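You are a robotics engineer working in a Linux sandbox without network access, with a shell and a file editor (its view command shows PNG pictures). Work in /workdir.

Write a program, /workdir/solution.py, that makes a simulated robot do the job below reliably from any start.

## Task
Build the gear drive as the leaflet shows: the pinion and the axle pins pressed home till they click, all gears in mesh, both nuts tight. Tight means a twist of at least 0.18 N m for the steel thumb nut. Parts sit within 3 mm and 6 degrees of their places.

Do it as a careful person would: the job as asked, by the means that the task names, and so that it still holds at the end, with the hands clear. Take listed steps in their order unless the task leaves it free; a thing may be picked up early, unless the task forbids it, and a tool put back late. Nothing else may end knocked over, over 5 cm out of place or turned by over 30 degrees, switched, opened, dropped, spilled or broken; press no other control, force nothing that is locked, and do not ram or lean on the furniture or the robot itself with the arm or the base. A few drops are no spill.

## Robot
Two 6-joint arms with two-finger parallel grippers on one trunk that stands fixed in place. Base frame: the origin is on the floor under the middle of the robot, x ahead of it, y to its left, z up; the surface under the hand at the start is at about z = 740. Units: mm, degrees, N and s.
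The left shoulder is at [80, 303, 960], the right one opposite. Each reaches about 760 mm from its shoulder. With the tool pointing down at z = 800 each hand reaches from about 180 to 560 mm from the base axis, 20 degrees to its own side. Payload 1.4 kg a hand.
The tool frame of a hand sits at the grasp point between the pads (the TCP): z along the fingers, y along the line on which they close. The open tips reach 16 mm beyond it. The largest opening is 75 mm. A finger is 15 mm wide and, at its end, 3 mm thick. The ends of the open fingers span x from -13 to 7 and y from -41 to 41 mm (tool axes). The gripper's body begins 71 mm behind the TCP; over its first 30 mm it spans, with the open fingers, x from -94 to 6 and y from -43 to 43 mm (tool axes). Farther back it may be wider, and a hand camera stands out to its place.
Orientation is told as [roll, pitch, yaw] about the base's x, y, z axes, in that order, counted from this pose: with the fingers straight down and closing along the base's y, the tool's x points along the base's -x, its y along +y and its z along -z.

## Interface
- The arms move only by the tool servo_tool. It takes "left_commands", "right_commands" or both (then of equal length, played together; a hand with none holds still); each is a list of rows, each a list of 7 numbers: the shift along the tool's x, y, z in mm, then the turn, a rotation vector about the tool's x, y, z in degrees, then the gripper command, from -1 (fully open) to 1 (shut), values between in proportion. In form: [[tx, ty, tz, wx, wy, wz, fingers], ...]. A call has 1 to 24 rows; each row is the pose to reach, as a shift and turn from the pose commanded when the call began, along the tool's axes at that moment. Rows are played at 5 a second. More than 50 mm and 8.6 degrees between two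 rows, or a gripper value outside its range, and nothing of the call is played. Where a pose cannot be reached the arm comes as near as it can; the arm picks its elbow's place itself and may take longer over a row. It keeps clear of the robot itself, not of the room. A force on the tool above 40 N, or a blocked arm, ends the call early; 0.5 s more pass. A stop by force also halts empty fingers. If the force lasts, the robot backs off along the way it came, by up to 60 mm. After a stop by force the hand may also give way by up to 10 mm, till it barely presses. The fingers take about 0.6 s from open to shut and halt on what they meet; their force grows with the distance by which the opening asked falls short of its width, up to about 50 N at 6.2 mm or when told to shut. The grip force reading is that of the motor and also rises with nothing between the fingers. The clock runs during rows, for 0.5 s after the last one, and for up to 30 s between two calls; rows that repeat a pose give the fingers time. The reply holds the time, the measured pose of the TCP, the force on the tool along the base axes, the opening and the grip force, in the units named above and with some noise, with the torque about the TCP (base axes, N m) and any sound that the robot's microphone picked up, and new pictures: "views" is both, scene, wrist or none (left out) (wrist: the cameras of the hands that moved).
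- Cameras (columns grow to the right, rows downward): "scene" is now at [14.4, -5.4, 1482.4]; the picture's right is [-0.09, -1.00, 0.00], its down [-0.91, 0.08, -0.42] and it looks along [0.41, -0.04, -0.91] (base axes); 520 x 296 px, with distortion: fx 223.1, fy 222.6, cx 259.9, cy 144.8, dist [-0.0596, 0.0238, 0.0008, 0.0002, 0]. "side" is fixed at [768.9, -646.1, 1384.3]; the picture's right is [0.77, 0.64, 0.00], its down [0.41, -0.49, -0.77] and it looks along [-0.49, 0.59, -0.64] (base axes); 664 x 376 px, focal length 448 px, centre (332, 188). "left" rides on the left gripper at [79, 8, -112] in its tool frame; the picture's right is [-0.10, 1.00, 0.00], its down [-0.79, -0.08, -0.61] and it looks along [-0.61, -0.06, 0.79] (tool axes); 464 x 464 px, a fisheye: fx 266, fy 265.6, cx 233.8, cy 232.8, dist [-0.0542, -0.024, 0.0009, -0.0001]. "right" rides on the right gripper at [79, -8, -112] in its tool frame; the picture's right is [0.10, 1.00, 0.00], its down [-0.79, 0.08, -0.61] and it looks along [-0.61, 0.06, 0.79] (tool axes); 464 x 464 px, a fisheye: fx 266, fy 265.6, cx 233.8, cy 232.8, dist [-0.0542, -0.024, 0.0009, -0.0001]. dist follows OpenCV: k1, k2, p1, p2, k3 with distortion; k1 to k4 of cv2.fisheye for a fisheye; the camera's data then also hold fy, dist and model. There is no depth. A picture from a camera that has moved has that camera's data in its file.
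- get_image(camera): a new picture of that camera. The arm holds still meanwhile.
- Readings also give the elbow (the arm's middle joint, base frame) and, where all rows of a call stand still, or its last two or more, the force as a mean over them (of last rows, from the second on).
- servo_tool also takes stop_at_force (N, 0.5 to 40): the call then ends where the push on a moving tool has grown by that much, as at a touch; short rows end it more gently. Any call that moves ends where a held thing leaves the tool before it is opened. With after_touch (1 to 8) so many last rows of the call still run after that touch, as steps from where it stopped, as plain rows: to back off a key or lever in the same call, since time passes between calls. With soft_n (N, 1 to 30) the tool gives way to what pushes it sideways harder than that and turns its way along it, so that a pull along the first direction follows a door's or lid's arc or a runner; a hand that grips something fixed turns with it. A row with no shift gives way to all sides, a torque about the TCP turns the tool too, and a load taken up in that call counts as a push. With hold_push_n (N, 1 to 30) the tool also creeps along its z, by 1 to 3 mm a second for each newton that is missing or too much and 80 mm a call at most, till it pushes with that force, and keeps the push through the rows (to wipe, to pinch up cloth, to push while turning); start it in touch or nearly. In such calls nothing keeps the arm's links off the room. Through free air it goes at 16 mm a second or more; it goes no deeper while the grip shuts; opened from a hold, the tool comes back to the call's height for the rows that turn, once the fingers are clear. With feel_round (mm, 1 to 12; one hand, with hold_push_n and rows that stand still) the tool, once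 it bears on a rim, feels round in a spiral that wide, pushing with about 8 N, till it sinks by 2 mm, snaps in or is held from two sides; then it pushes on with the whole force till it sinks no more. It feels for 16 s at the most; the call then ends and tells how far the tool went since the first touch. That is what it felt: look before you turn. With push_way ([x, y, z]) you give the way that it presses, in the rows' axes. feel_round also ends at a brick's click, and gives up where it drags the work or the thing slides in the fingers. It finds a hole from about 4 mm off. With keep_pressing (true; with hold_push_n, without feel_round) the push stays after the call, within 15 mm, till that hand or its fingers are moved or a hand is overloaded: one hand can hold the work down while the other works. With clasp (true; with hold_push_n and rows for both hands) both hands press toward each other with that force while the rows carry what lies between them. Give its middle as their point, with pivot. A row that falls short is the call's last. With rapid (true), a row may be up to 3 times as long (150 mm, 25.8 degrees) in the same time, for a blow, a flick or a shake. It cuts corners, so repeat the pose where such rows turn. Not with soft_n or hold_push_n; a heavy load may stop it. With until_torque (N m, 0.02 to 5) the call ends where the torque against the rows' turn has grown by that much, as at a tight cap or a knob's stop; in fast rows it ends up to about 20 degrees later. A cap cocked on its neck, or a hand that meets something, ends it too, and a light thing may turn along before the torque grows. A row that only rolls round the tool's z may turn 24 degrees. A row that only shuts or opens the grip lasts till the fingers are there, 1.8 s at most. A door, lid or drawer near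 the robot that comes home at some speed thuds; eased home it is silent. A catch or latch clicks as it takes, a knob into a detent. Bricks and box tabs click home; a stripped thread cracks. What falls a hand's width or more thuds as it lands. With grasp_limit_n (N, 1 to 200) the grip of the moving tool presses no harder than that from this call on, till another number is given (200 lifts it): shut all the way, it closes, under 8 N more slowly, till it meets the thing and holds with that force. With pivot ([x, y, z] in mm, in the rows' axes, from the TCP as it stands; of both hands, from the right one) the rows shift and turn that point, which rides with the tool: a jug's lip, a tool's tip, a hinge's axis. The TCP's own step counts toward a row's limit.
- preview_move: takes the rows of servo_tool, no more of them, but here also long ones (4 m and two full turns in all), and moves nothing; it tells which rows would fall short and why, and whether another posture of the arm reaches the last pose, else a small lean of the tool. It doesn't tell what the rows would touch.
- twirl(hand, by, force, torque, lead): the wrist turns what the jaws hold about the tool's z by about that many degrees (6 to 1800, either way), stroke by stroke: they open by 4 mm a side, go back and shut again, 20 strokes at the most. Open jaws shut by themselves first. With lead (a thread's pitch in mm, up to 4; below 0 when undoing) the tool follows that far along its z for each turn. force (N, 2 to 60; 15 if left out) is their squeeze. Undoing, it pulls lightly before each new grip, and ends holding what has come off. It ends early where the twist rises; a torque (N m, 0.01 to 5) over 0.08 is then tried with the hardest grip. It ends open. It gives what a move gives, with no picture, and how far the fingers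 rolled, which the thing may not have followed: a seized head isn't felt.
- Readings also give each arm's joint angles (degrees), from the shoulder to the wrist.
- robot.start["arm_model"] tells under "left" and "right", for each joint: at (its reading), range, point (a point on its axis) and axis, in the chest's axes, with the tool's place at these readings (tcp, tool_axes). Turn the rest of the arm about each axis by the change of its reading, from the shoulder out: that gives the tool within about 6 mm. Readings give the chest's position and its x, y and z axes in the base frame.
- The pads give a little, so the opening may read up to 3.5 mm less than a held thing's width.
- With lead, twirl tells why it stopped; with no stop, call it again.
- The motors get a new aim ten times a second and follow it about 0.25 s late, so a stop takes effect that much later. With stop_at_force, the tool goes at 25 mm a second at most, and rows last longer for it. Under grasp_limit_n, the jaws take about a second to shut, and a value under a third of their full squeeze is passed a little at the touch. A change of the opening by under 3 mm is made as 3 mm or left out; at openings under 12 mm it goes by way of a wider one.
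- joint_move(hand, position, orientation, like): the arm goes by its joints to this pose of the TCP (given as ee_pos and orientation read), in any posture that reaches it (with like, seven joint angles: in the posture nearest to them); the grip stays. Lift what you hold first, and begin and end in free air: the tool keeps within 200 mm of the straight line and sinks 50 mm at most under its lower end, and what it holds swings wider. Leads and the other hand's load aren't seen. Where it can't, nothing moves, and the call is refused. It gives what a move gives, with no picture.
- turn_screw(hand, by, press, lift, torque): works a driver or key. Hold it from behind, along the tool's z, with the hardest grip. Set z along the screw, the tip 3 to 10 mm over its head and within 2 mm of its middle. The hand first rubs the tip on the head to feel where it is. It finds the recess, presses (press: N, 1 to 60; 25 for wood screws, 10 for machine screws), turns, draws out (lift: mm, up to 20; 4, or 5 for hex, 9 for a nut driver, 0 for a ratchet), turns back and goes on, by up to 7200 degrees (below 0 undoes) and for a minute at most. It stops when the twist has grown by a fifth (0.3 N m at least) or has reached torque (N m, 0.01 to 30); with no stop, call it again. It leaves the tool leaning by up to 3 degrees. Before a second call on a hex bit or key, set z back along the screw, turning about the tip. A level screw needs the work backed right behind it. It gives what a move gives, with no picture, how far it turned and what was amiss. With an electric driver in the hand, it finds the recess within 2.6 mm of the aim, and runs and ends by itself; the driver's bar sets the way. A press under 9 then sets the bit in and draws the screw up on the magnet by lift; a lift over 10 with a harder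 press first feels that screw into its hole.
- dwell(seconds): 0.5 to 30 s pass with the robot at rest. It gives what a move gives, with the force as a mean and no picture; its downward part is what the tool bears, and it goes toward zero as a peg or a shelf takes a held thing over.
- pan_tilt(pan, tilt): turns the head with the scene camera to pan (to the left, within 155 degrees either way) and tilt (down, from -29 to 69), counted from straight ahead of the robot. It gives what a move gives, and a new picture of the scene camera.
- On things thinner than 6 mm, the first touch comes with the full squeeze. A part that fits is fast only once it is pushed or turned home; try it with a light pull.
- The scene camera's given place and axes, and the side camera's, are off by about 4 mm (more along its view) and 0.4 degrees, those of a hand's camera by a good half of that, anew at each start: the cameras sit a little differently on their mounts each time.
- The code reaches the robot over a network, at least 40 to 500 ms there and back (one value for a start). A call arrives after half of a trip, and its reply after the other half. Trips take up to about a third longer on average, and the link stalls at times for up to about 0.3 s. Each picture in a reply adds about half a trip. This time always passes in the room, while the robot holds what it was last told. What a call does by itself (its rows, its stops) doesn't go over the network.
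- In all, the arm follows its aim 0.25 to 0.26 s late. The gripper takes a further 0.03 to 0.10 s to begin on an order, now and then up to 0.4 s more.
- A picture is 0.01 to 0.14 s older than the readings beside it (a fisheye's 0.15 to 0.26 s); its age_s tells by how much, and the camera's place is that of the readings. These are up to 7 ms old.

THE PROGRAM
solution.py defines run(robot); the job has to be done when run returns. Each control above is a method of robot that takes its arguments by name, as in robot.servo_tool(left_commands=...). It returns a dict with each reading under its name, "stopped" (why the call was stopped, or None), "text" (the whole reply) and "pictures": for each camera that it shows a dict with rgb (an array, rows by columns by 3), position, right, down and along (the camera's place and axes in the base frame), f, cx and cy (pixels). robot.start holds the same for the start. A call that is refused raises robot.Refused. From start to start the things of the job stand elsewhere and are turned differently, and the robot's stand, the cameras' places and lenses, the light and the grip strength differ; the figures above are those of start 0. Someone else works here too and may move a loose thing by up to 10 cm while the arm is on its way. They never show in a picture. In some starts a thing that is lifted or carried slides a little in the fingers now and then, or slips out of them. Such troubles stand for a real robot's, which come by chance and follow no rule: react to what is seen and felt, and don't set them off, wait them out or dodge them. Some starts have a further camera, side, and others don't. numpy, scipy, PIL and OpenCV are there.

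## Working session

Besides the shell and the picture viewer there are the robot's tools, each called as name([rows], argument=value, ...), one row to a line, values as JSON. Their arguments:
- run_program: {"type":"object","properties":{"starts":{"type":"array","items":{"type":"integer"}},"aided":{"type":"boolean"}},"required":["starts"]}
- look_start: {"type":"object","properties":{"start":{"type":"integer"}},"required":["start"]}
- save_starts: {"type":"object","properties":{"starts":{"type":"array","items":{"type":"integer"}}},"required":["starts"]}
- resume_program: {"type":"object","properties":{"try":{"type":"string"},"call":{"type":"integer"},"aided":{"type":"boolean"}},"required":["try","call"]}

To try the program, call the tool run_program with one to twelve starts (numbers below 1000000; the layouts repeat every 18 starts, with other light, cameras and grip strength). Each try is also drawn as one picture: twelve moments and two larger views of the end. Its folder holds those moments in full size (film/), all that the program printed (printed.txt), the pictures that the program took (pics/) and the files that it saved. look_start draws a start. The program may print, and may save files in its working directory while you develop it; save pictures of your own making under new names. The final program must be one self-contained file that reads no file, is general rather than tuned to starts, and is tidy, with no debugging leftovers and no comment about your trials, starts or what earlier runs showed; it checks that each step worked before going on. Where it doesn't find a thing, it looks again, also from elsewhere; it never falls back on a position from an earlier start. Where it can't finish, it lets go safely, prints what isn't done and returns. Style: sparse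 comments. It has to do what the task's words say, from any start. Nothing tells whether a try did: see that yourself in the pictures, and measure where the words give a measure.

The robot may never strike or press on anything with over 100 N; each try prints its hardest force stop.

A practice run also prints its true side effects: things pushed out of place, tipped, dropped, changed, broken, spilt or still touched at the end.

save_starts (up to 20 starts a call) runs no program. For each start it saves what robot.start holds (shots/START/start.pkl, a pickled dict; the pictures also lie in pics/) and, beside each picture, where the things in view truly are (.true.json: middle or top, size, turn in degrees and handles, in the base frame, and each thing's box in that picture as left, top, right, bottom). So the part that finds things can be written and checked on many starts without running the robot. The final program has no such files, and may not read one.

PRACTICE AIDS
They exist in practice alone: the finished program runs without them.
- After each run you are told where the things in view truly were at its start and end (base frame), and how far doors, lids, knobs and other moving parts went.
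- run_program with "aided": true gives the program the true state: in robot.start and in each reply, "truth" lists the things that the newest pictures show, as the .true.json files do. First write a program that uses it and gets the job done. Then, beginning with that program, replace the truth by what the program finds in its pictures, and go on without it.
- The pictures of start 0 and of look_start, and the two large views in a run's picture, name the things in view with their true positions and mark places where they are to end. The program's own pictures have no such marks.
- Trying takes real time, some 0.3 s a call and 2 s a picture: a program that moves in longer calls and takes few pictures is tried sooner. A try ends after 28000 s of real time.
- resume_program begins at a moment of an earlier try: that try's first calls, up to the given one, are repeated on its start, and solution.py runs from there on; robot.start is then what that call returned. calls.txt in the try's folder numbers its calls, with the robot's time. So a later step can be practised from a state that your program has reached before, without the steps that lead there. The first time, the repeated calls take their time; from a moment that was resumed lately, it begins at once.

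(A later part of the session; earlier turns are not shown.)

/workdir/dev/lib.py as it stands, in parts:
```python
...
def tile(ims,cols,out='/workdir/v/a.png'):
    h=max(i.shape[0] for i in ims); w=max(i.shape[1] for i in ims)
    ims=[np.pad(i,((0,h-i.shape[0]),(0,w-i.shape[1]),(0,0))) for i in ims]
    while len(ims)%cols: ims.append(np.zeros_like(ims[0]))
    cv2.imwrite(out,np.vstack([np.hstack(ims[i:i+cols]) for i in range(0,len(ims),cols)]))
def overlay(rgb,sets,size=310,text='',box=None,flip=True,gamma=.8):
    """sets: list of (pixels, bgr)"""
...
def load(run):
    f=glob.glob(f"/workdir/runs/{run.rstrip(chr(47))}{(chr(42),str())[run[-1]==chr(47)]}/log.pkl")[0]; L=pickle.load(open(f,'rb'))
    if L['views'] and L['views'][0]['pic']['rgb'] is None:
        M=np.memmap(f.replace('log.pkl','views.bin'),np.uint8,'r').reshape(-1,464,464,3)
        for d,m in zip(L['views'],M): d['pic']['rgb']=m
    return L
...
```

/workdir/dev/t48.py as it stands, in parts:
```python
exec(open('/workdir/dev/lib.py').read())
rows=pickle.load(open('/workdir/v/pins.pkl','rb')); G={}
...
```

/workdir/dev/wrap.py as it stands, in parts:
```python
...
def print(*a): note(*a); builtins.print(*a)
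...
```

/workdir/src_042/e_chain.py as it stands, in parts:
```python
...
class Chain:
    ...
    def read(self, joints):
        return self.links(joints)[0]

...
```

```bash
cd /workdir && cat src/c_view.py src/e_chain.py
```

```text
# ---------------------------------------------------------------- pictures

MAT_COLOUR = np.array([140, 121, 98], np.float32)


def finger_thickness(depth):
    return np.interp(depth, (0, 27, 60, 76), (2.9, 7.9, 22.1, 31))


def finger_back(depth):
    return np.interp(depth, (0, 36, 47, 58, 66), (-7.2, -36.4, -47, -64, -92))


def finger_edges(opening):
    rows = []
    for s in (-1, 1):
        front = [(6.5, s * (opening / 2 + finger_thickness(d)), 16 - d) for d in (3, 27, 55)]
        back = [(-7.2 - 0.81 * d, s * (opening / 2 + 0.06 + 0.034 * d), 16 - d) for d in (4, 55)]
        rows += [line(a, b, (0, s, 0), DARK) for a, b in zip(front, front[1:])]
        rows += [line(*back, (0, -s, 0), DARK, 3),
                 line((4, s * opening / 2, 16), (-5, s * opening / 2, 16), (0, -s, 0), DARK, 1.2),
                 line((6.5, s * (opening / 2 + 1), 16), (6.5, s * (opening / 2 + 2), 16), UP, DARK, 0.3)]
    return np.vstack(rows)


def in_gripper(points, opening, margin):
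    x, y, z = np.moveaxis(points, -1, 0)
    depth = np.clip(16 - z, 0, 60)
    side = abs(y) - opening / 2
    finger = ((z < 16 + margin) & (x < 7 + margin) & (x > finger_back(depth) - margin)
              & (side > -margin) & (side < finger_thickness(depth) + margin))
    return finger | ((z < -58) & (x < 10) & (abs(y) < 60))


def sample(image, pixels):
    flat = pixels.reshape(-1, 2).astype(np.float32)
    padded = np.pad(flat, ((0, 1024 - len(flat) % 1024), (0, 0))).reshape(-1, 1024, 2)
    values = cv2.remap(image, padded, None, cv2.INTER_LINEAR, borderMode=cv2.BORDER_REPLICATE)
    return values.reshape(-1, *image.shape[2:])[:len(flat)].reshape(pixels.shape[:-1] + image.shape[2:])


class View:
    """A picture with its lens, its pose and what the hand hides in it."""

    def __init__(self, picture):
        self.rgb = picture['rgb'].astype(np.float32)
        self.size = np.array(self.rgb.shape[1::-1])
        self.focal = np.array([picture['f'], picture.get('fy', picture['f'])])
        self.centre = np.array([picture['cx'], picture['cy']])
        self.fisheye = picture.get('model') == 'fisheye'
        self.dist = np.array(picture.get('dist', np.zeros(5)), float)
        axes = np.array([picture['right'], picture['down'], picture['along']], float).T
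        self.pose = frame(picture['position'], Rotation.from_matrix(axes).as_rotvec(degrees=True))
        self.on_robot = self.pose
        self.mount = None
        self.opening = 75.0
        self.held = []
        self.blurs = {}

    @cached_property
    def clear(self):
        """A picture that is 1 wherever the hand hides nothing, for a fisheye."""
        bent = (grid(*(np.arange(1.5, size, 4) for size in self.size)) - self.centre) / self.focal
        angles = np.linspace(0, 1.2, 60)
        radii = (self.pixels(radial(90 - np.degrees(angles))[:, [0, 2, 1]]) - self.centre)[:, 0] / self.focal[0]
        angles = np.interp(norm(bent), radii, angles)[:, None]
        seen = self.shows(300 * np.hstack([np.sin(angles) * unit(bent), np.cos(angles)]), 3)
        return cv2.resize(cv2.erode(np.float32(seen).reshape(self.size // 4).T, None), tuple(self.size))

    def pixels(self, points):
        """Pixels of points given in the camera's frame."""
        x, y, z = np.moveaxis(points, -1, 0)
        k = self.dist
        if self.fisheye:
            r = np.hypot(x, y) + 1e-9
            angle = np.minimum(np.arctan2(r, z), 1.3)
            s = angle * angle
            scale = angle * (1 + s * (k[0] + s * (k[1] + s * (k[2] + s * k[3])))) / r
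            return np.stack([x * scale, y * scale], -1) * self.focal + self.centre
        x, y = x / np.maximum(z, 1e-3), y / np.maximum(z, 1e-3)
        s = np.minimum(x * x + y * y, 4)
        scale = 1 + s * (k[0] + s * (k[1] + s * k[4]))
        bent = [x * scale + 2 * k[2] * x * y + k[3] * (s + 2 * x * x),
                y * scale + 2 * k[3] * x * y + k[2] * (s + 2 * y * y)]
        return np.stack(bent, -1) * self.focal + self.centre

    def shows(self, points, margin=1.5):
        """Which points of the camera's frame are in the picture and not behind the robot."""
        pixels = self.pixels(points)
        seen = ((pixels > 4) & (pixels < self.size - 5)).all(-1) & (points[..., 2] > 0)
        if self.fisheye:
            seen &= norm(pixels - self.centre) < 0.92 * self.focal[0]
        if self.mount is None:
            return seen
        near = points[seen]
        steps = np.minimum(np.arange(50, 190, 2.5), norm(near)[:, None] - 2)
        rays = moved(self.mount, unit(near)[:, None] * steps[..., None])
        free = ~in_gripper(rays, self.opening, margin).any(1)
        free &= ~behind_plinth(moved(self.on_robot, near), self.on_robot[:3, 3])
        for pose, cylinders in self.held:
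            to_part = inverse(pose) @ self.mount
            free &= ~blocked(moved(to_part, near), to_part[:3, 3], cylinders)
        seen[seen] = free
        return seen

    def blurred(self, sigma):
        if sigma not in self.blurs:
            self.blurs[sigma] = cv2.GaussianBlur(self.rgb, (0, 0), sigma)
        return self.blurs[sigma]

    def likeness(self, tint):
        """How well each pixel has this tint; a third number lets dark pixels count as well."""
        logs = np.log((self.blurred(0.7) + 8) / (MAT_COLOUR + 8))
        tints = logs[..., ::2] - logs[..., 1:2]
        tints /= np.maximum(1, 2 * norm(tints))[..., None]
        like = np.exp(-4 * (norm(tints - tint[:2]) / norm(tint[:2])) ** 2)
        if len(tint) > 2:
            like = np.maximum(0.7 * like * (logs[..., 1] < 0.2), np.clip((tint[2] - logs[..., 1]) / 0.4, 0, 1))
        return np.float32(like)

    def balance(self, mat_points):
        """Scales the colours so that the mat looks the same in every picture."""
        points = moved(inverse(self.pose), mat_points)
        colours = sample(self.blurred(1.0), self.pixels(points[self.shows(points, 5)])) + 1
        if len(colours) >= 20:
            green = colours[:, 1:2]
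            self.rgb = self.rgb * (MAT_COLOUR / np.median(colours / green, 0) / np.median(green)).astype(np.float32)
            self.blurs = {}


def probe(view, pixels, normals, steps, reach, span):
    """How far along each normal the best colour step lies, and how strong it is."""
    pace = max(0.5, span / 2)
    half = int(round(span / pace))
    count = int(np.ceil(reach / pace)) + 1 + half
    offsets = np.arange(-count, count + 1) * pace
    places = pixels[:, None] + offsets[:, None] * normals[:, None]
    profile = sample(view.blurred(max(0.8, span / 2)), places)
    change = profile[:, :-2 * half] - profile[:, 2 * half:]
    offsets = offsets[half + 1:-half - 1]
    score = np.where(steps.any(1)[:, None], (change * steps[:, None]).sum(2), 0.7 * norm(change))
    before, here, after = score[:, :-2], score[:, 1:-1], score[:, 2:]
    peaks = np.where((here >= before) & (here > after), np.maximum(here, 0), 0)
    best = np.argmax(np.sqrt(peaks) * np.exp(-0.5 * (offsets / reach) ** 2), 1)
    before, here, after = (a[np.arange(len(best)), best] for a in (before, peaks, after))
    between = np.clip(0.5 * (before - after) / np.minimum(before - 2 * here + after, -1e-6), -0.5, 0.5)
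    return offsets[best] + pace * between, here


@dataclass
class Fit:
    values: np.ndarray
    cov: np.ndarray
    edges: np.ndarray
    support: np.ndarray

    @property
    def hits(self):
        return self.support > 0

    @property
    def share(self):
        return self.hits.sum() / max(len(self.hits), 12)

    @property
    def score(self):
        """How much speaks for the model's height: upright edges do not count."""
        return self.support @ (1 - abs(self.edges[:, 5]))


def fit(view, model, place, cov, start=None, reach=None, margin=1.5):
    """Moves a model till its edges lie on the picture's.

    place(values) is the model's pose in the camera's frame; the values are
    expected near zero with covariance cov. One more unknown, the width that
    blur adds to every shape, is fitted along with them.
    """
    count = len(cov)
    values = np.r_[np.zeros(count) if start is None else start, 0.0]
    prior = np.diag(np.r_[np.zeros(count), 0.2 ** -2])
    prior[:count, :count] = np.linalg.inv(cov)
    nudges = np.vstack([np.zeros(count), 1e-3 * np.eye(count)])
    if reach is None:
        pose = place(values[:count])
        points = model(inverse(pose)[:3, 3], True)[:, :3]
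        tried = view.pixels(moved(place(values[:count] + np.vstack([nudges[0], np.linalg.cholesky(cov).T])), points))
        reach = np.clip(2 * np.median(norm(norm(tried[1:] - tried[0]).T)), 3, 35) if len(points) else 3
    for reach in [*np.geomspace(reach, 2, 2 + int(2.2 * np.log(reach / 2))), 2]:
        pose = place(values[:count])
        edges = model(inverse(pose)[:3, 3], reach > 5)
        edges = edges[view.shows(moved(pose, edges[:, :3]), margin)]
        if len(edges) < 6:
            return Fit(np.zeros(count), cov, edges, np.zeros(len(edges)))
        pixels, along, out = (view.pixels(moved(pose, edges[:, :3] + 0.1 * way))
                              for way in (0, edges[:, 3:6], edges[:, 6:9]))
        normals = unit(along - pixels)[:, ::-1] * (-1, 1)
        normals *= np.where(((out - pixels) * normals).sum(1) < 0, -1, 1)[:, None]
        shift, strength = probe(view, pixels, normals, edges[:, 9:], reach, np.clip(reach / 4, 1, 4))
        goal = (pixels * normals).sum(1) + shift
        trust = np.where(strength > 4, np.minimum(strength / 20, 1), 0)
        for scale in (0.7 * reach, 0.4 * reach, max(0.25 * reach, 0.5)):
            tried = (view.pixels(moved(place(values[:count] + nudges), edges[:, :3])) * normals).sum(2)
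            miss = tried[0] + values[count] - goal
            slopes = np.c_[(tried[1:] - tried[0]).T / 1e-3, np.ones(len(miss))]
            weight = trust / (1 + (miss / scale) ** 2) ** 2 / (2 * scale) ** 2
            precision = slopes.T @ (slopes * weight[:, None]) + prior
            values = values - np.linalg.solve(precision, slopes.T @ (weight * miss) + prior @ values)
    return Fit(values[:count], np.linalg.inv(precision)[:count, :count], edges, trust * (abs(miss) < 0.8))


# ---------------------------------------------------------------- kinematics

# Spread of what the motors do not know: the plate's pose, each joint's offset and
# its sag under load, the hand's seat, and each joint's play.
ERRORS = np.array([9, 9, 9, 0.8, 0.8, 1] + [0.8, 0.8, 0.8, 2.5, 2.5, 2.5] + [0.01, 0.05, 0.15, 0.3, 0.3, 0.01]
                  + [1.2, 1.2, 2, 0.3, 0.3, 0.01] + [0.07] * 6)
SAG = slice(12, 18)
PLAY = slice(24, 30)
LINK_WEIGHTS = np.array([0, 12, 9, 4.5, 4, 5]) / 1000


class Chain:
    """The six joints of an arm, and what has been learnt of their errors."""

    def __init__(self, model, chest):
        self.turning = [i for i, (low, high) in enumerate(model['range']) if high > low]
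        self.zero, self.limits, points, axes = (np.array(model[key], float)[self.turning]
                                                for key in ('at', 'range', 'point', 'axis'))
        self.points, self.axes = points + chest, unit(axes)
        hand_turn = Rotation.from_matrix(np.array(model['tool_axes']).T).as_rotvec(degrees=True)
        self.hand = frame(np.array(model['tcp']) + chest, hand_turn)
        self.screws = np.zeros((6, 4, 4))
        self.screws[:, :3, :3] = np.cross(self.axes[:, None], np.eye(3)).swapaxes(1, 2)
        self.screws[:, :3, 3] = np.cross(self.points, self.axes)
        self.squares = self.screws @ self.screws
        self.stand = self.base = np.eye(4)
        self.errors = np.zeros(len(ERRORS))
        self.errors[SAG] = 0, 0.06, 0, 0.5, 0.4, 0
        self.cov = np.diag(ERRORS ** 2)
        self.last_seen = self.zero

    def links(self, joints):
        """The hand's pose as the motors read it, with each joint's point and axis."""
        angles = np.radians(joints - self.zero)[..., None, None]
        poses = np.eye(4) + np.sin(angles) * self.screws + (1 - np.cos(angles)) * self.squares
        for i in range(1, 6):
            poses[..., i, :, :] = poses[..., i - 1, :, :] @ poses[..., i, :, :]
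        turns = poses[..., :3, :3]
        return (poses[..., 5, :, :] @ self.hand,
                (turns @ self.points[..., None])[..., 0] + poses[..., :3, 3],
                (turns @ self.axes[..., None])[..., 0])

    def read(self, joints):
        return self.links(joints)[0]

    def loads(self, joints):
        """The torque of the arm's own weight about each joint, in N m."""
        hand, points, axes = self.links(joints)
        middles = (points + np.concatenate([points[..., 1:, :], hand[..., None, :3, 3]], -2)) / 2
        beyond = np.triu(np.ones((6, 6))) * LINK_WEIGHTS
        moments = beyond @ middles - beyond.sum(1)[:, None] * points
        return (np.cross(UP, moments) * axes).sum(-1)

    def pose(self, joints, errors=None):
        """The hand's true pose over the plate."""
        errors = self.errors if errors is None else errors
        true = joints + errors[..., 6:12] + errors[..., SAG] * self.loads(joints) + errors[..., PLAY]
        return twist(errors[..., :6]) @ self.stand @ self.read(true) @ twist(errors[..., 18:24])

    def jacobian(self, joints, true=True):
        """Shift (mm) and turn (degrees) of the hand for a degree of each joint."""
        hand, points, axes = self.links(joints)
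        shifts = np.radians(np.cross(axes, hand[..., None, :3, 3] - points))
        turn = self.stand[:3, :3] if true else np.eye(3)
        return np.concatenate([shifts @ turn.T, axes @ turn.T], -1).swapaxes(-1, -2)

    def solve(self, goal, joints, true=True):
        """Joints that bring the hand to goal, and whether they do."""
        batch, goal = goal.shape[:-2], goal.reshape(-1, 4, 4)
        joints = np.broadcast_to(joints, batch + (6,)).reshape(-1, 6).astype(float)
        weights = np.array([1, 1, 1, 4, 4, 4.0])
        low, high = self.limits.T
        misses, going = np.full(len(goal), np.inf), np.arange(len(goal))
        for turn in range(25):
            if not len(going):
                break
            pose = self.pose(joints[going]) if true else self.read(joints[going])
            miss = untwist(goal[going] @ inverse(pose))
            miss[:, :3] = goal[going, :3, 3] - pose[:, :3, 3]
            miss *= weights
            gaining = (norm(miss) > 0.02) & ((norm(miss) < 0.9 * misses[going]) | (turn < 5))
            misses[going] = norm(miss)
            going, miss = going[gaining], miss[gaining]
            slopes = self.jacobian(joints[going], true) * weights[:, None]
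            across = slopes.swapaxes(-1, -2)
            step = np.linalg.solve(across @ slopes + 0.01 * np.eye(6), across @ miss[..., None])[..., 0]
            step *= np.minimum(1, 20 / (abs(step).max(-1, keepdims=True) + 1e-9))
            joints[going] = np.clip(joints[going] + step, np.maximum(low, [-180, -180, 15, -180, -180, -180]), high)
        return joints.reshape(batch + (6,)), misses.reshape(batch) < 0.2

    def reach(self, goal):
        """Like solve from any posture, and with room left in every joint."""
        local = inverse(self.stand) @ goal
        way = local[..., :2, 3] - self.points[0, :2]
        azimuth = np.degrees(np.arctan2(way[..., 1], way[..., 0]))
        roll = wrapped(azimuth - hand_yaw(local))
        mirror = self.axes[0, 2]
        seed = np.stack(np.broadcast_arrays(mirror * azimuth, 30, 95, 30, 90, mirror * np.clip(roll, -110, 110)), -1)
        joints, solved = self.solve(goal, seed)
        return joints, solved & self.roomy(joints)

    def roomy(self, joints):
        low, high = self.limits.T
        return ((joints > low + 6) & (joints < high - 6)).all(-1) & (abs(joints[..., 2] - 93) < 60)

    def loosen(self, joints):
        """Forgets the play of the joints that have moved since the last look; the plate may have shifted, too."""
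        kept = np.ones(len(ERRORS))
        kept[PLAY] = 0.95 * np.exp(-abs(joints - self.last_seen) / 15)
        self.errors = self.errors * kept
        self.cov = self.cov * np.outer(kept, kept) + np.diag((1 - kept ** 2) * ERRORS ** 2)
        self.cov[[0, 1, 5], [0, 1, 5]] += np.array([0.15, 0.15, 0.04]) ** 2
        self.last_seen = joints

    def doubt(self, joints, mount):
        """How the errors move the camera, and the covariance of its pose."""
        nudges = np.vstack([np.zeros(len(ERRORS)), 1e-3 * np.eye(len(ERRORS))])
        cameras = self.pose(joints, self.errors + nudges) @ mount
        slopes = untwist(inverse(cameras[0]) @ cameras[1:]).T / 1e-3
        return slopes, slopes @ self.cov @ slopes.T + np.diag([0.1] * 3 + [0.03] * 3) ** 2

    def learn(self, joints, mount, shift, cov):
        """Takes in where a picture shows the camera to be."""
        slopes, before = self.doubt(joints, mount)
        gain = self.cov @ slopes.T @ np.linalg.inv(before)
        self.errors = self.errors + gain @ shift
        self.cov = self.cov - gain @ (before - cov) @ gain.T
```

```bash
cd /workdir && cat > dev/y1.py <<'E'
exec(open('/workdir/dev/lib.py').read())
d=sys.argv[1]; x0,y0,x1,y1=map(int,sys.argv[2:6]); k=float(sys.argv[6])
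ims=[]
for f in sorted(glob.glob(f'/workdir/runs/{d}/film/*.png')):
    im=cv2.imread(f); s=im.shape
    im=cv2.resize(im[y0:y1,x0:x1],None,fx=k,fy=k,interpolation=cv2.INTER_CUBIC); cv2.putText(im,f.split('/')[-1],(3,14),0,.45,(255,255,0),1); ims.append(im)
print(s); tile(ims,4)
E
python3 dev/y1.py 044_start120 200 60 400 230 1.6; cp v/a.png v/b.png; python3 dev/y1.py 044_start122 230 120 400 230 1.9
```

```text
(400, 640, 3)
(400, 640, 3)
```

View /workdir/v/b.png

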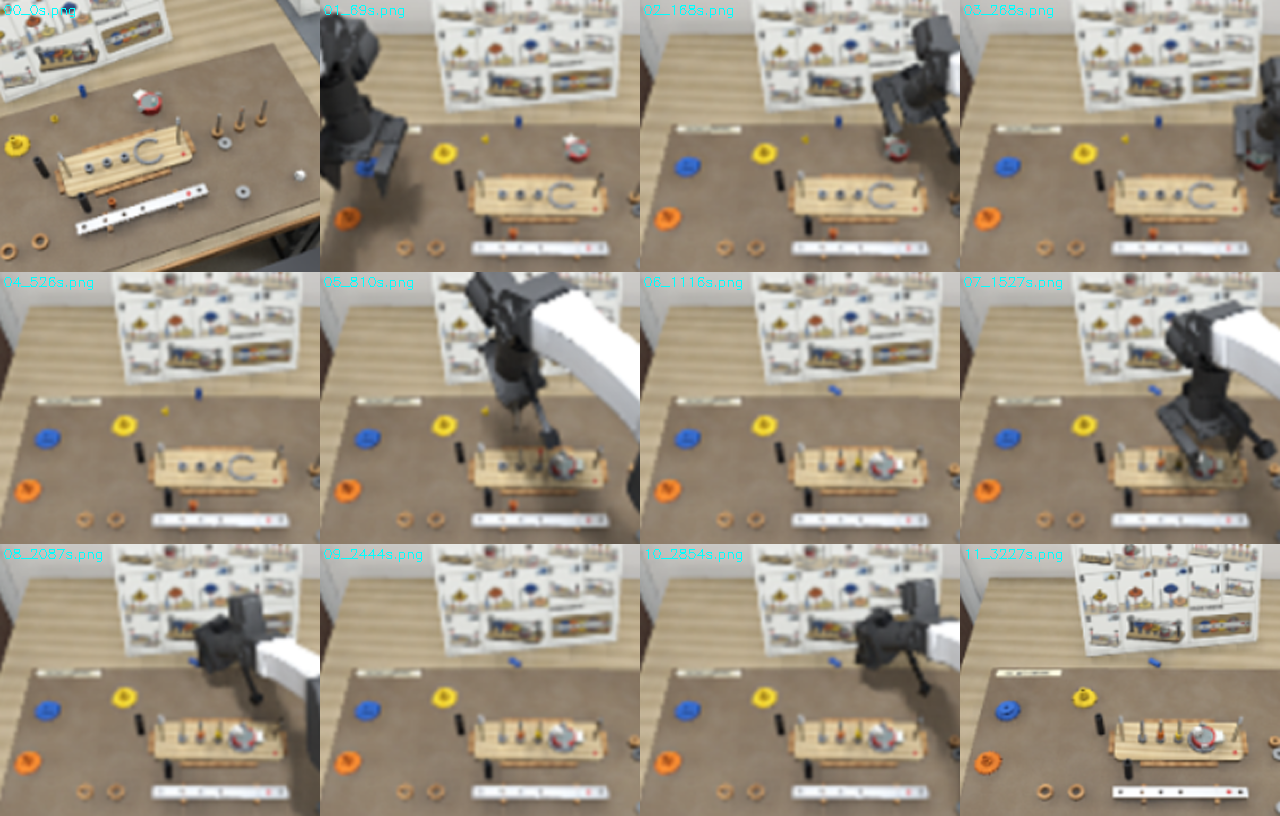

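View /workdir/v/a.png

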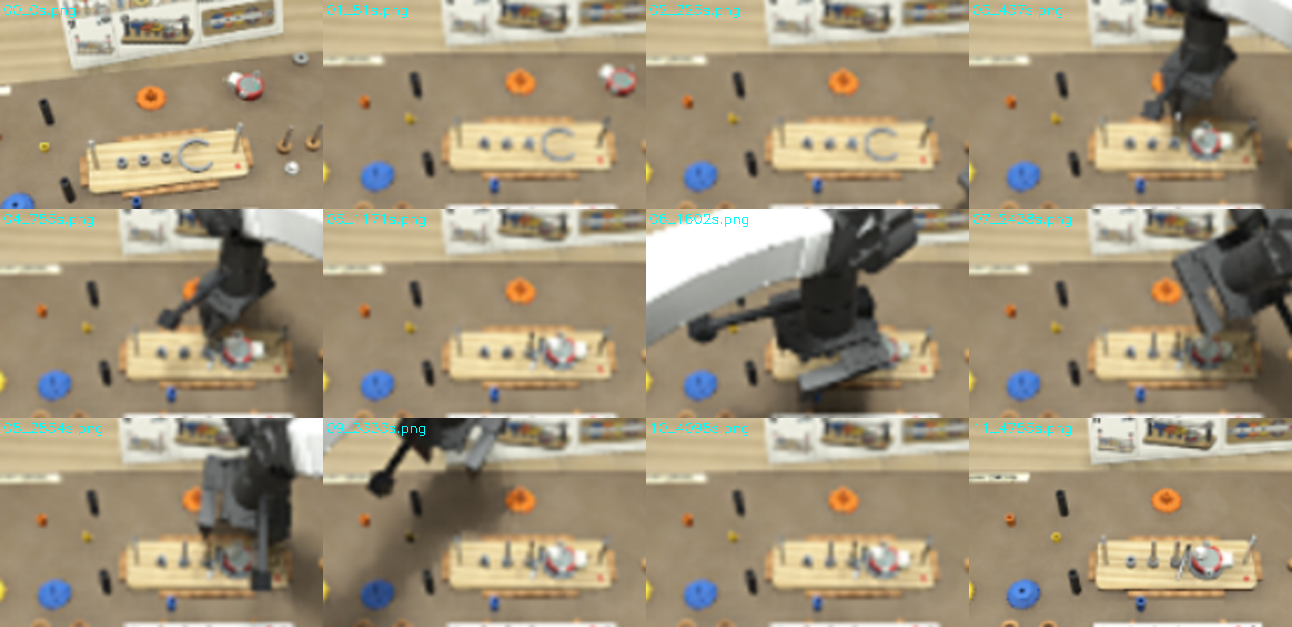

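```bash
cd /workdir && cat > dev/y2.py <<'E'
exec(open('/workdir/dev/lib.py').read())
d=sys.argv[1]; t0,t1=map(float,sys.argv[2:4]); h=float(sys.argv[4]); cols=int(sys.argv[5]) if len(sys.argv)>5 else 5
T={int(l.split()[0]):float(l.split()[1]) for l in open(f'/workdir/runs/{d}/calls.txt')}
ims=[]
for f in sorted(glob.glob(f'/workdir/runs/{d}/pics/*.png'),key=lambda f:int(f.split('/')[-1].split('_')[0])):
    n=int(f.split('/')[-1].split('_')[0])
    if t0<=T.get(n,0)<=t1: ims.append(overlay(cv2.imread(f)[...,::-1],[],size=1280//cols,box=(232,232,h),flip=False,text=f"{f.split('/')[-1][:-4]} {T[n]:.0f}"))
print(len(ims)); tile(ims[:cols*(cols-1)],cols)
E
python3 dev/y2.py 044_start120 930 1080 200 5; cp v/a.png v/b.png; python3 dev/y2.py 044_start122 480 700 200 6;  cat runs/044_start120/pics/009_left.json
```

```text
16
17
{"position": [296.4, -20.0, 989.1], "right": [0.2566, 0.9658, 0.0372], "down": [0.4313, -0.1489, 0.8898], "along": [0.865, -0.2123, -0.4547], "f": 266.0, "cx": 233.8, "cy": 232.8, "fy": 265.6, "dist": [-0.0542, -0.024, 0.0009, -0.0001], "model": "fisheye", "age_s": 0.203}
```

View /workdir/v/b.png

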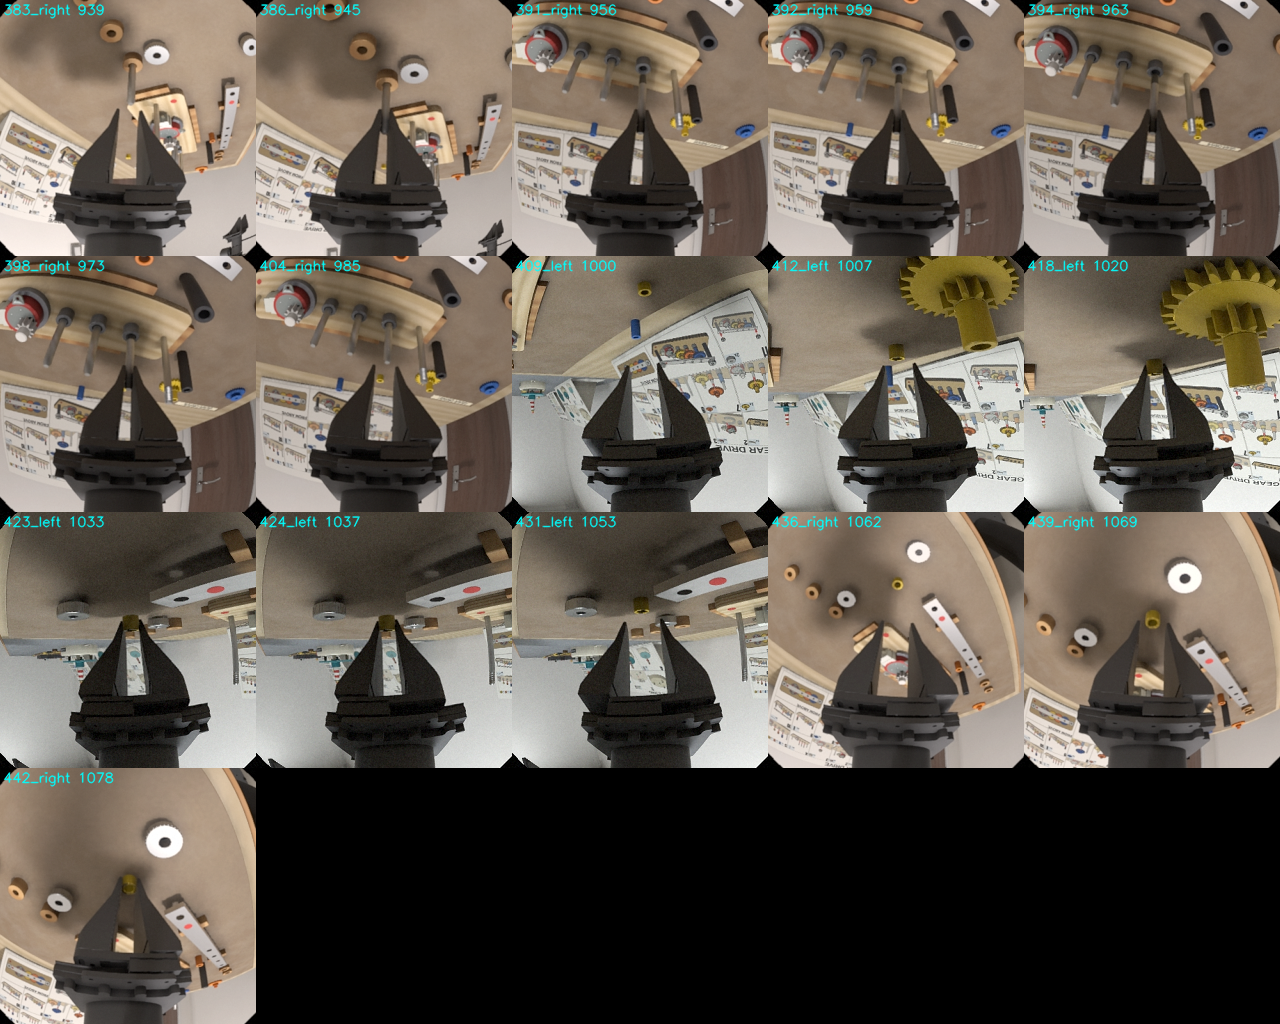

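View /workdir/v/a.png

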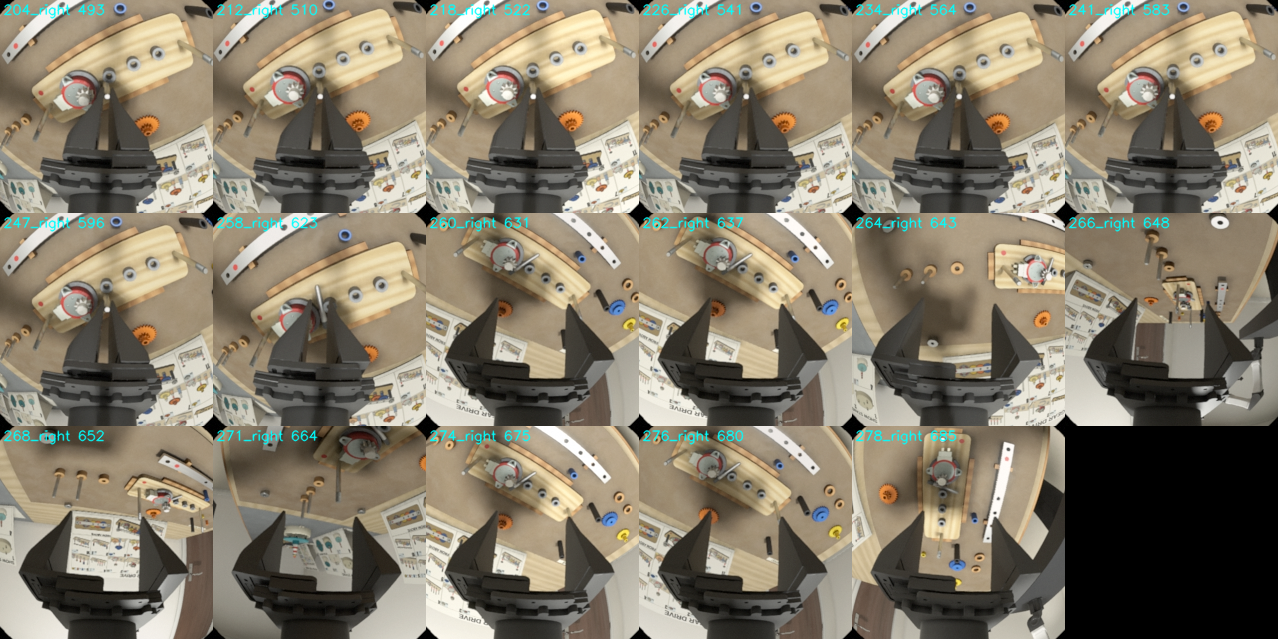

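```bash
cd /workdir && python3 dev/y2.py 044_start120 1080 1330 200 6; cp v/a.png v/b.png; python3 dev/y2.py 044_start122 380 630 70 5; sed -n 170,262p runs/044_start122/calls.txt | awk '{printf "%s:%s:%s ", $1,$2,substr($4,1,1)}'
```

```text
26
17
170:407.2:s 171:410.0:s 172:412.9:s 173:415.9:s 174:416.7:s 175:419.3:s 176:422.0:s 177:424.8:s 178:427.7:s 179:430.9:s 180:431.7:s 181:434.3:s 182:436.9:s 183:439.8:s 184:442.6:s 185:445.4:s 186:448.5:s 187:449.3:s 188:451.9:s 189:454.6:s 190:457.2:s 191:459.9:s 192:462.8:s 193:466.6:s 194:467.4:s 195:470.2:s 196:472.9:s 197:475.7:s 198:478.3:s 199:480.9:s 200:484.4:s 201:485.2:s 202:487.9:s 203:490.5:s 204:493.1:s 205:496.8:s 206:497.6:s 207:499.8:s 208:501.9:s 209:503.9:s 210:505.9:s 211:507.9:s 212:510.0:s 213:511.2:s 214:512.6:s 215:515.3:s 216:516.1:s 217:521.1:s 218:522.0:s 219:523.7:s 220:524.5:s 221:528.0:s 222:528.9:s 223:534.3:s 224:535.1:s 225:539.8:s 226:540.6:s 227:546.1:s 228:546.9:s 229:550.8:s 230:554.2:s 231:555.1:s 232:557.8:s 233:558.6:s 234:563.6:s 235:564.5:s 236:570.9:s 237:571.7:j 238:575.0:s 239:578.0:s 240:578.8:s 241:582.6:s 242:583.5:s 243:586.0:s 244:586.9:s 245:589.8:s 246:590.7:s 247:596.3:s 248:597.1:j 249:601.6:s 250:602.4:s 251:605.8:s 252:606.7:s 253:610.0:s 254:610.9:s 255:613.8:s 256:614.7:s 257:622.5:s 258:623.4:s 259:627.5:s 260:631.1:s 261:631.9:s 262:636.9:s 
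```

View /workdir/v/b.png

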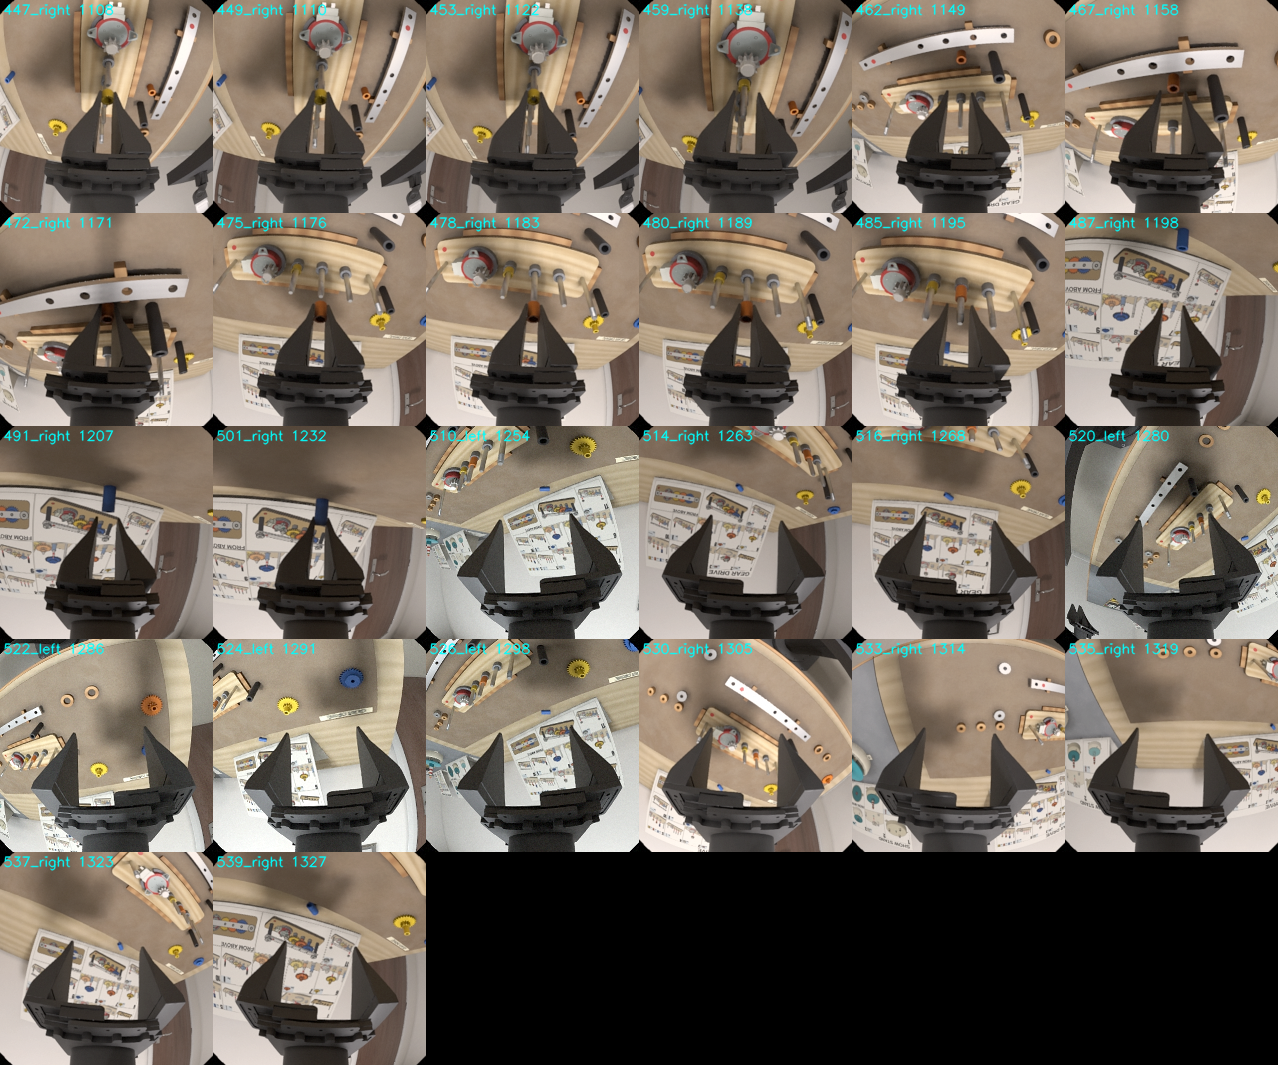

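View /workdir/v/a.png

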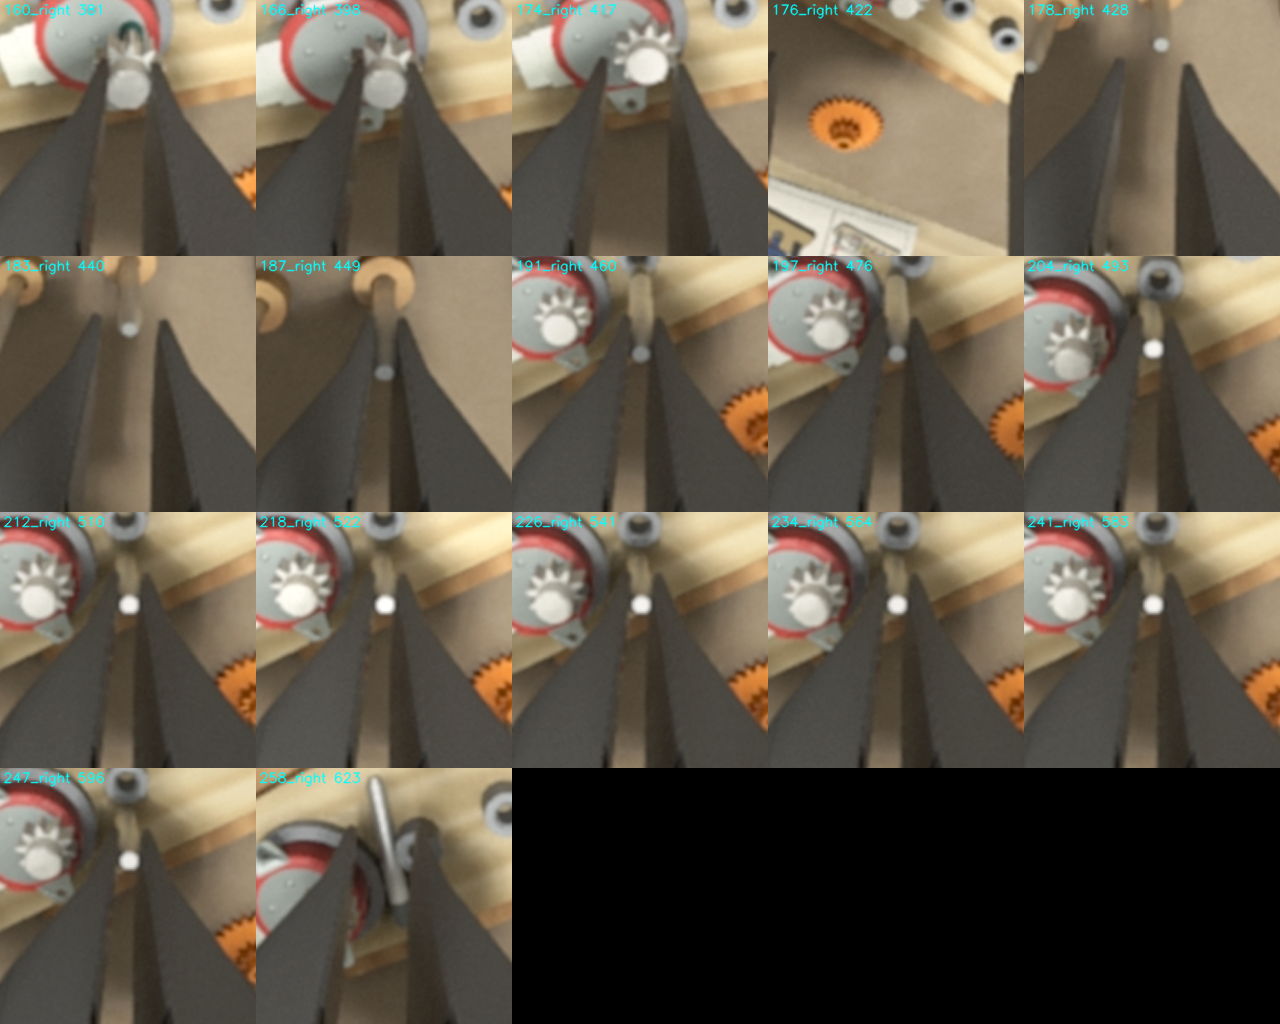

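```bash
cd /workdir && cat > dev/y3.py <<'E'
exec(open('/workdir/dev/lib.py').read())
d=sys.argv[1]; cx,cy,h=map(float,sys.argv[2:5]); ims=[]
for n in sys.argv[5:]:
    f=glob.glob(f'/workdir/runs/{d}/pics/{int(n):03d}_*.png')[0]; j=json.load(open(f[:-3]+'json'))
    ims.append(overlay(cv2.imread(f)[...,::-1],[],size=420,box=(cx,cy,h),flip=False,text=f.split('/')[-1][:-4])); print(n,j['position'],j['along'],j['right'])
tile(ims,3)
E
python3 dev/y3.py 044_start120 232 200 90 487 491 501 510 516 539; cp v/a.png v/b.png; python3 dev/y3.py 044_start122 232 185 55 187 191 197 204 212 247; ls runs/044_start122/pics/*.png | sed 's/.*\///' | sort -n | sed -n 75,110p | tr '\n' ' '; sed -n 485,512p runs/044_start120/calls.txt | tr '\n' ';'
```

```text
487 [575.9, -97.0, 855.3] [0.8627, 0.5048, 0.0304] [-0.5051, 0.8631, 0.0013]
491 [571.4, -94.4, 796.4] [0.8633, 0.5041, 0.0252] [-0.5043, 0.8636, 0.0006]
501 [572.9, -95.0, 784.4] [0.863, 0.5051, 0.0117] [-0.5051, 0.863, 0.0059]
510 [417.1, 153.0, 956.0] [0.793, -0.5391, -0.2836] [0.5664, 0.8239, 0.0181]
516 [419.1, -40.9, 983.1] [0.8999, 0.1621, -0.4049] [-0.1806, 0.9836, -0.0077]
539 [523.1, -109.3, 896.4] [0.8351, 0.4952, -0.2396] [-0.5086, 0.861, 0.0065]
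187 [366.7, -238.7, 925.6] [0.5682, -0.1388, -0.8111] [0.1694, 0.9843, -0.0498]
191 [374.2, -13.4, 963.0] [0.513, -0.3403, -0.7881] [0.4949, 0.8674, -0.0525]
197 [372.7, -16.8, 955.8] [0.5117, -0.3551, -0.7825] [0.4953, 0.866, -0.0691]
204 [371.6, -14.0, 940.5] [0.5099, -0.3425, -0.7891] [0.4893, 0.87, -0.0615]
212 [376.9, -14.3, 944.5] [0.52, -0.3445, -0.7816] [0.4951, 0.8672, -0.0528]
247 [373.0, -13.3, 949.3] [0.5154, -0.3385, -0.7872] [0.4934, 0.8684, -0.0504]
278_right.png 284_left.png 286_left.png 288_left.png 290_left.png 294_right.png 297_right.png 299_right.png 301_right.png 303_right.png 306_right.png 308_right.png 311_right.png 314_right.png 316_right.png 319_right.png 322_right.png 326_left.png 328_left.png 331_left.png 333_left.png 338_right.png 341_right.png 345_right.png 349_right.png 352_right.png 355_right.png 361_right.png 363_right.png 366_right.png 368_right.png 370_right.png 373_right.png 375_right.png 377_right.png 382_left.png 485 1195.3 s servo_tool;486 1197.2 s servo_tool;487 1198.0 s servo_tool;488 1201.6 s servo_tool;489 1202.5 s servo_tool;490 1203.8 s servo_tool;491 1206.9 s servo_tool;492 1210.0 s servo_tool;493 1210.9 s servo_tool;494 1214.2 s servo_tool;495 1215.7 s servo_tool;496 1218.6 s servo_tool;497 1221.5 s servo_tool;498 1224.5 s servo_tool;499 1227.6 s servo_tool;500 1230.1 s servo_tool;501 1231.7 s servo_tool;502 1233.8 s servo_tool;503 1236.7 s servo_tool;504 1239.8 s servo_tool;505 1242.9 s servo_tool;506 1244.4 s servo_tool;507 1245.5 s servo_tool;508 1247.3 s servo_tool;509 1250.4 s servo_tool;510 1253.7 s servo_tool;511 1256.8 s servo_tool;512 1257.7 s joint_move;
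```

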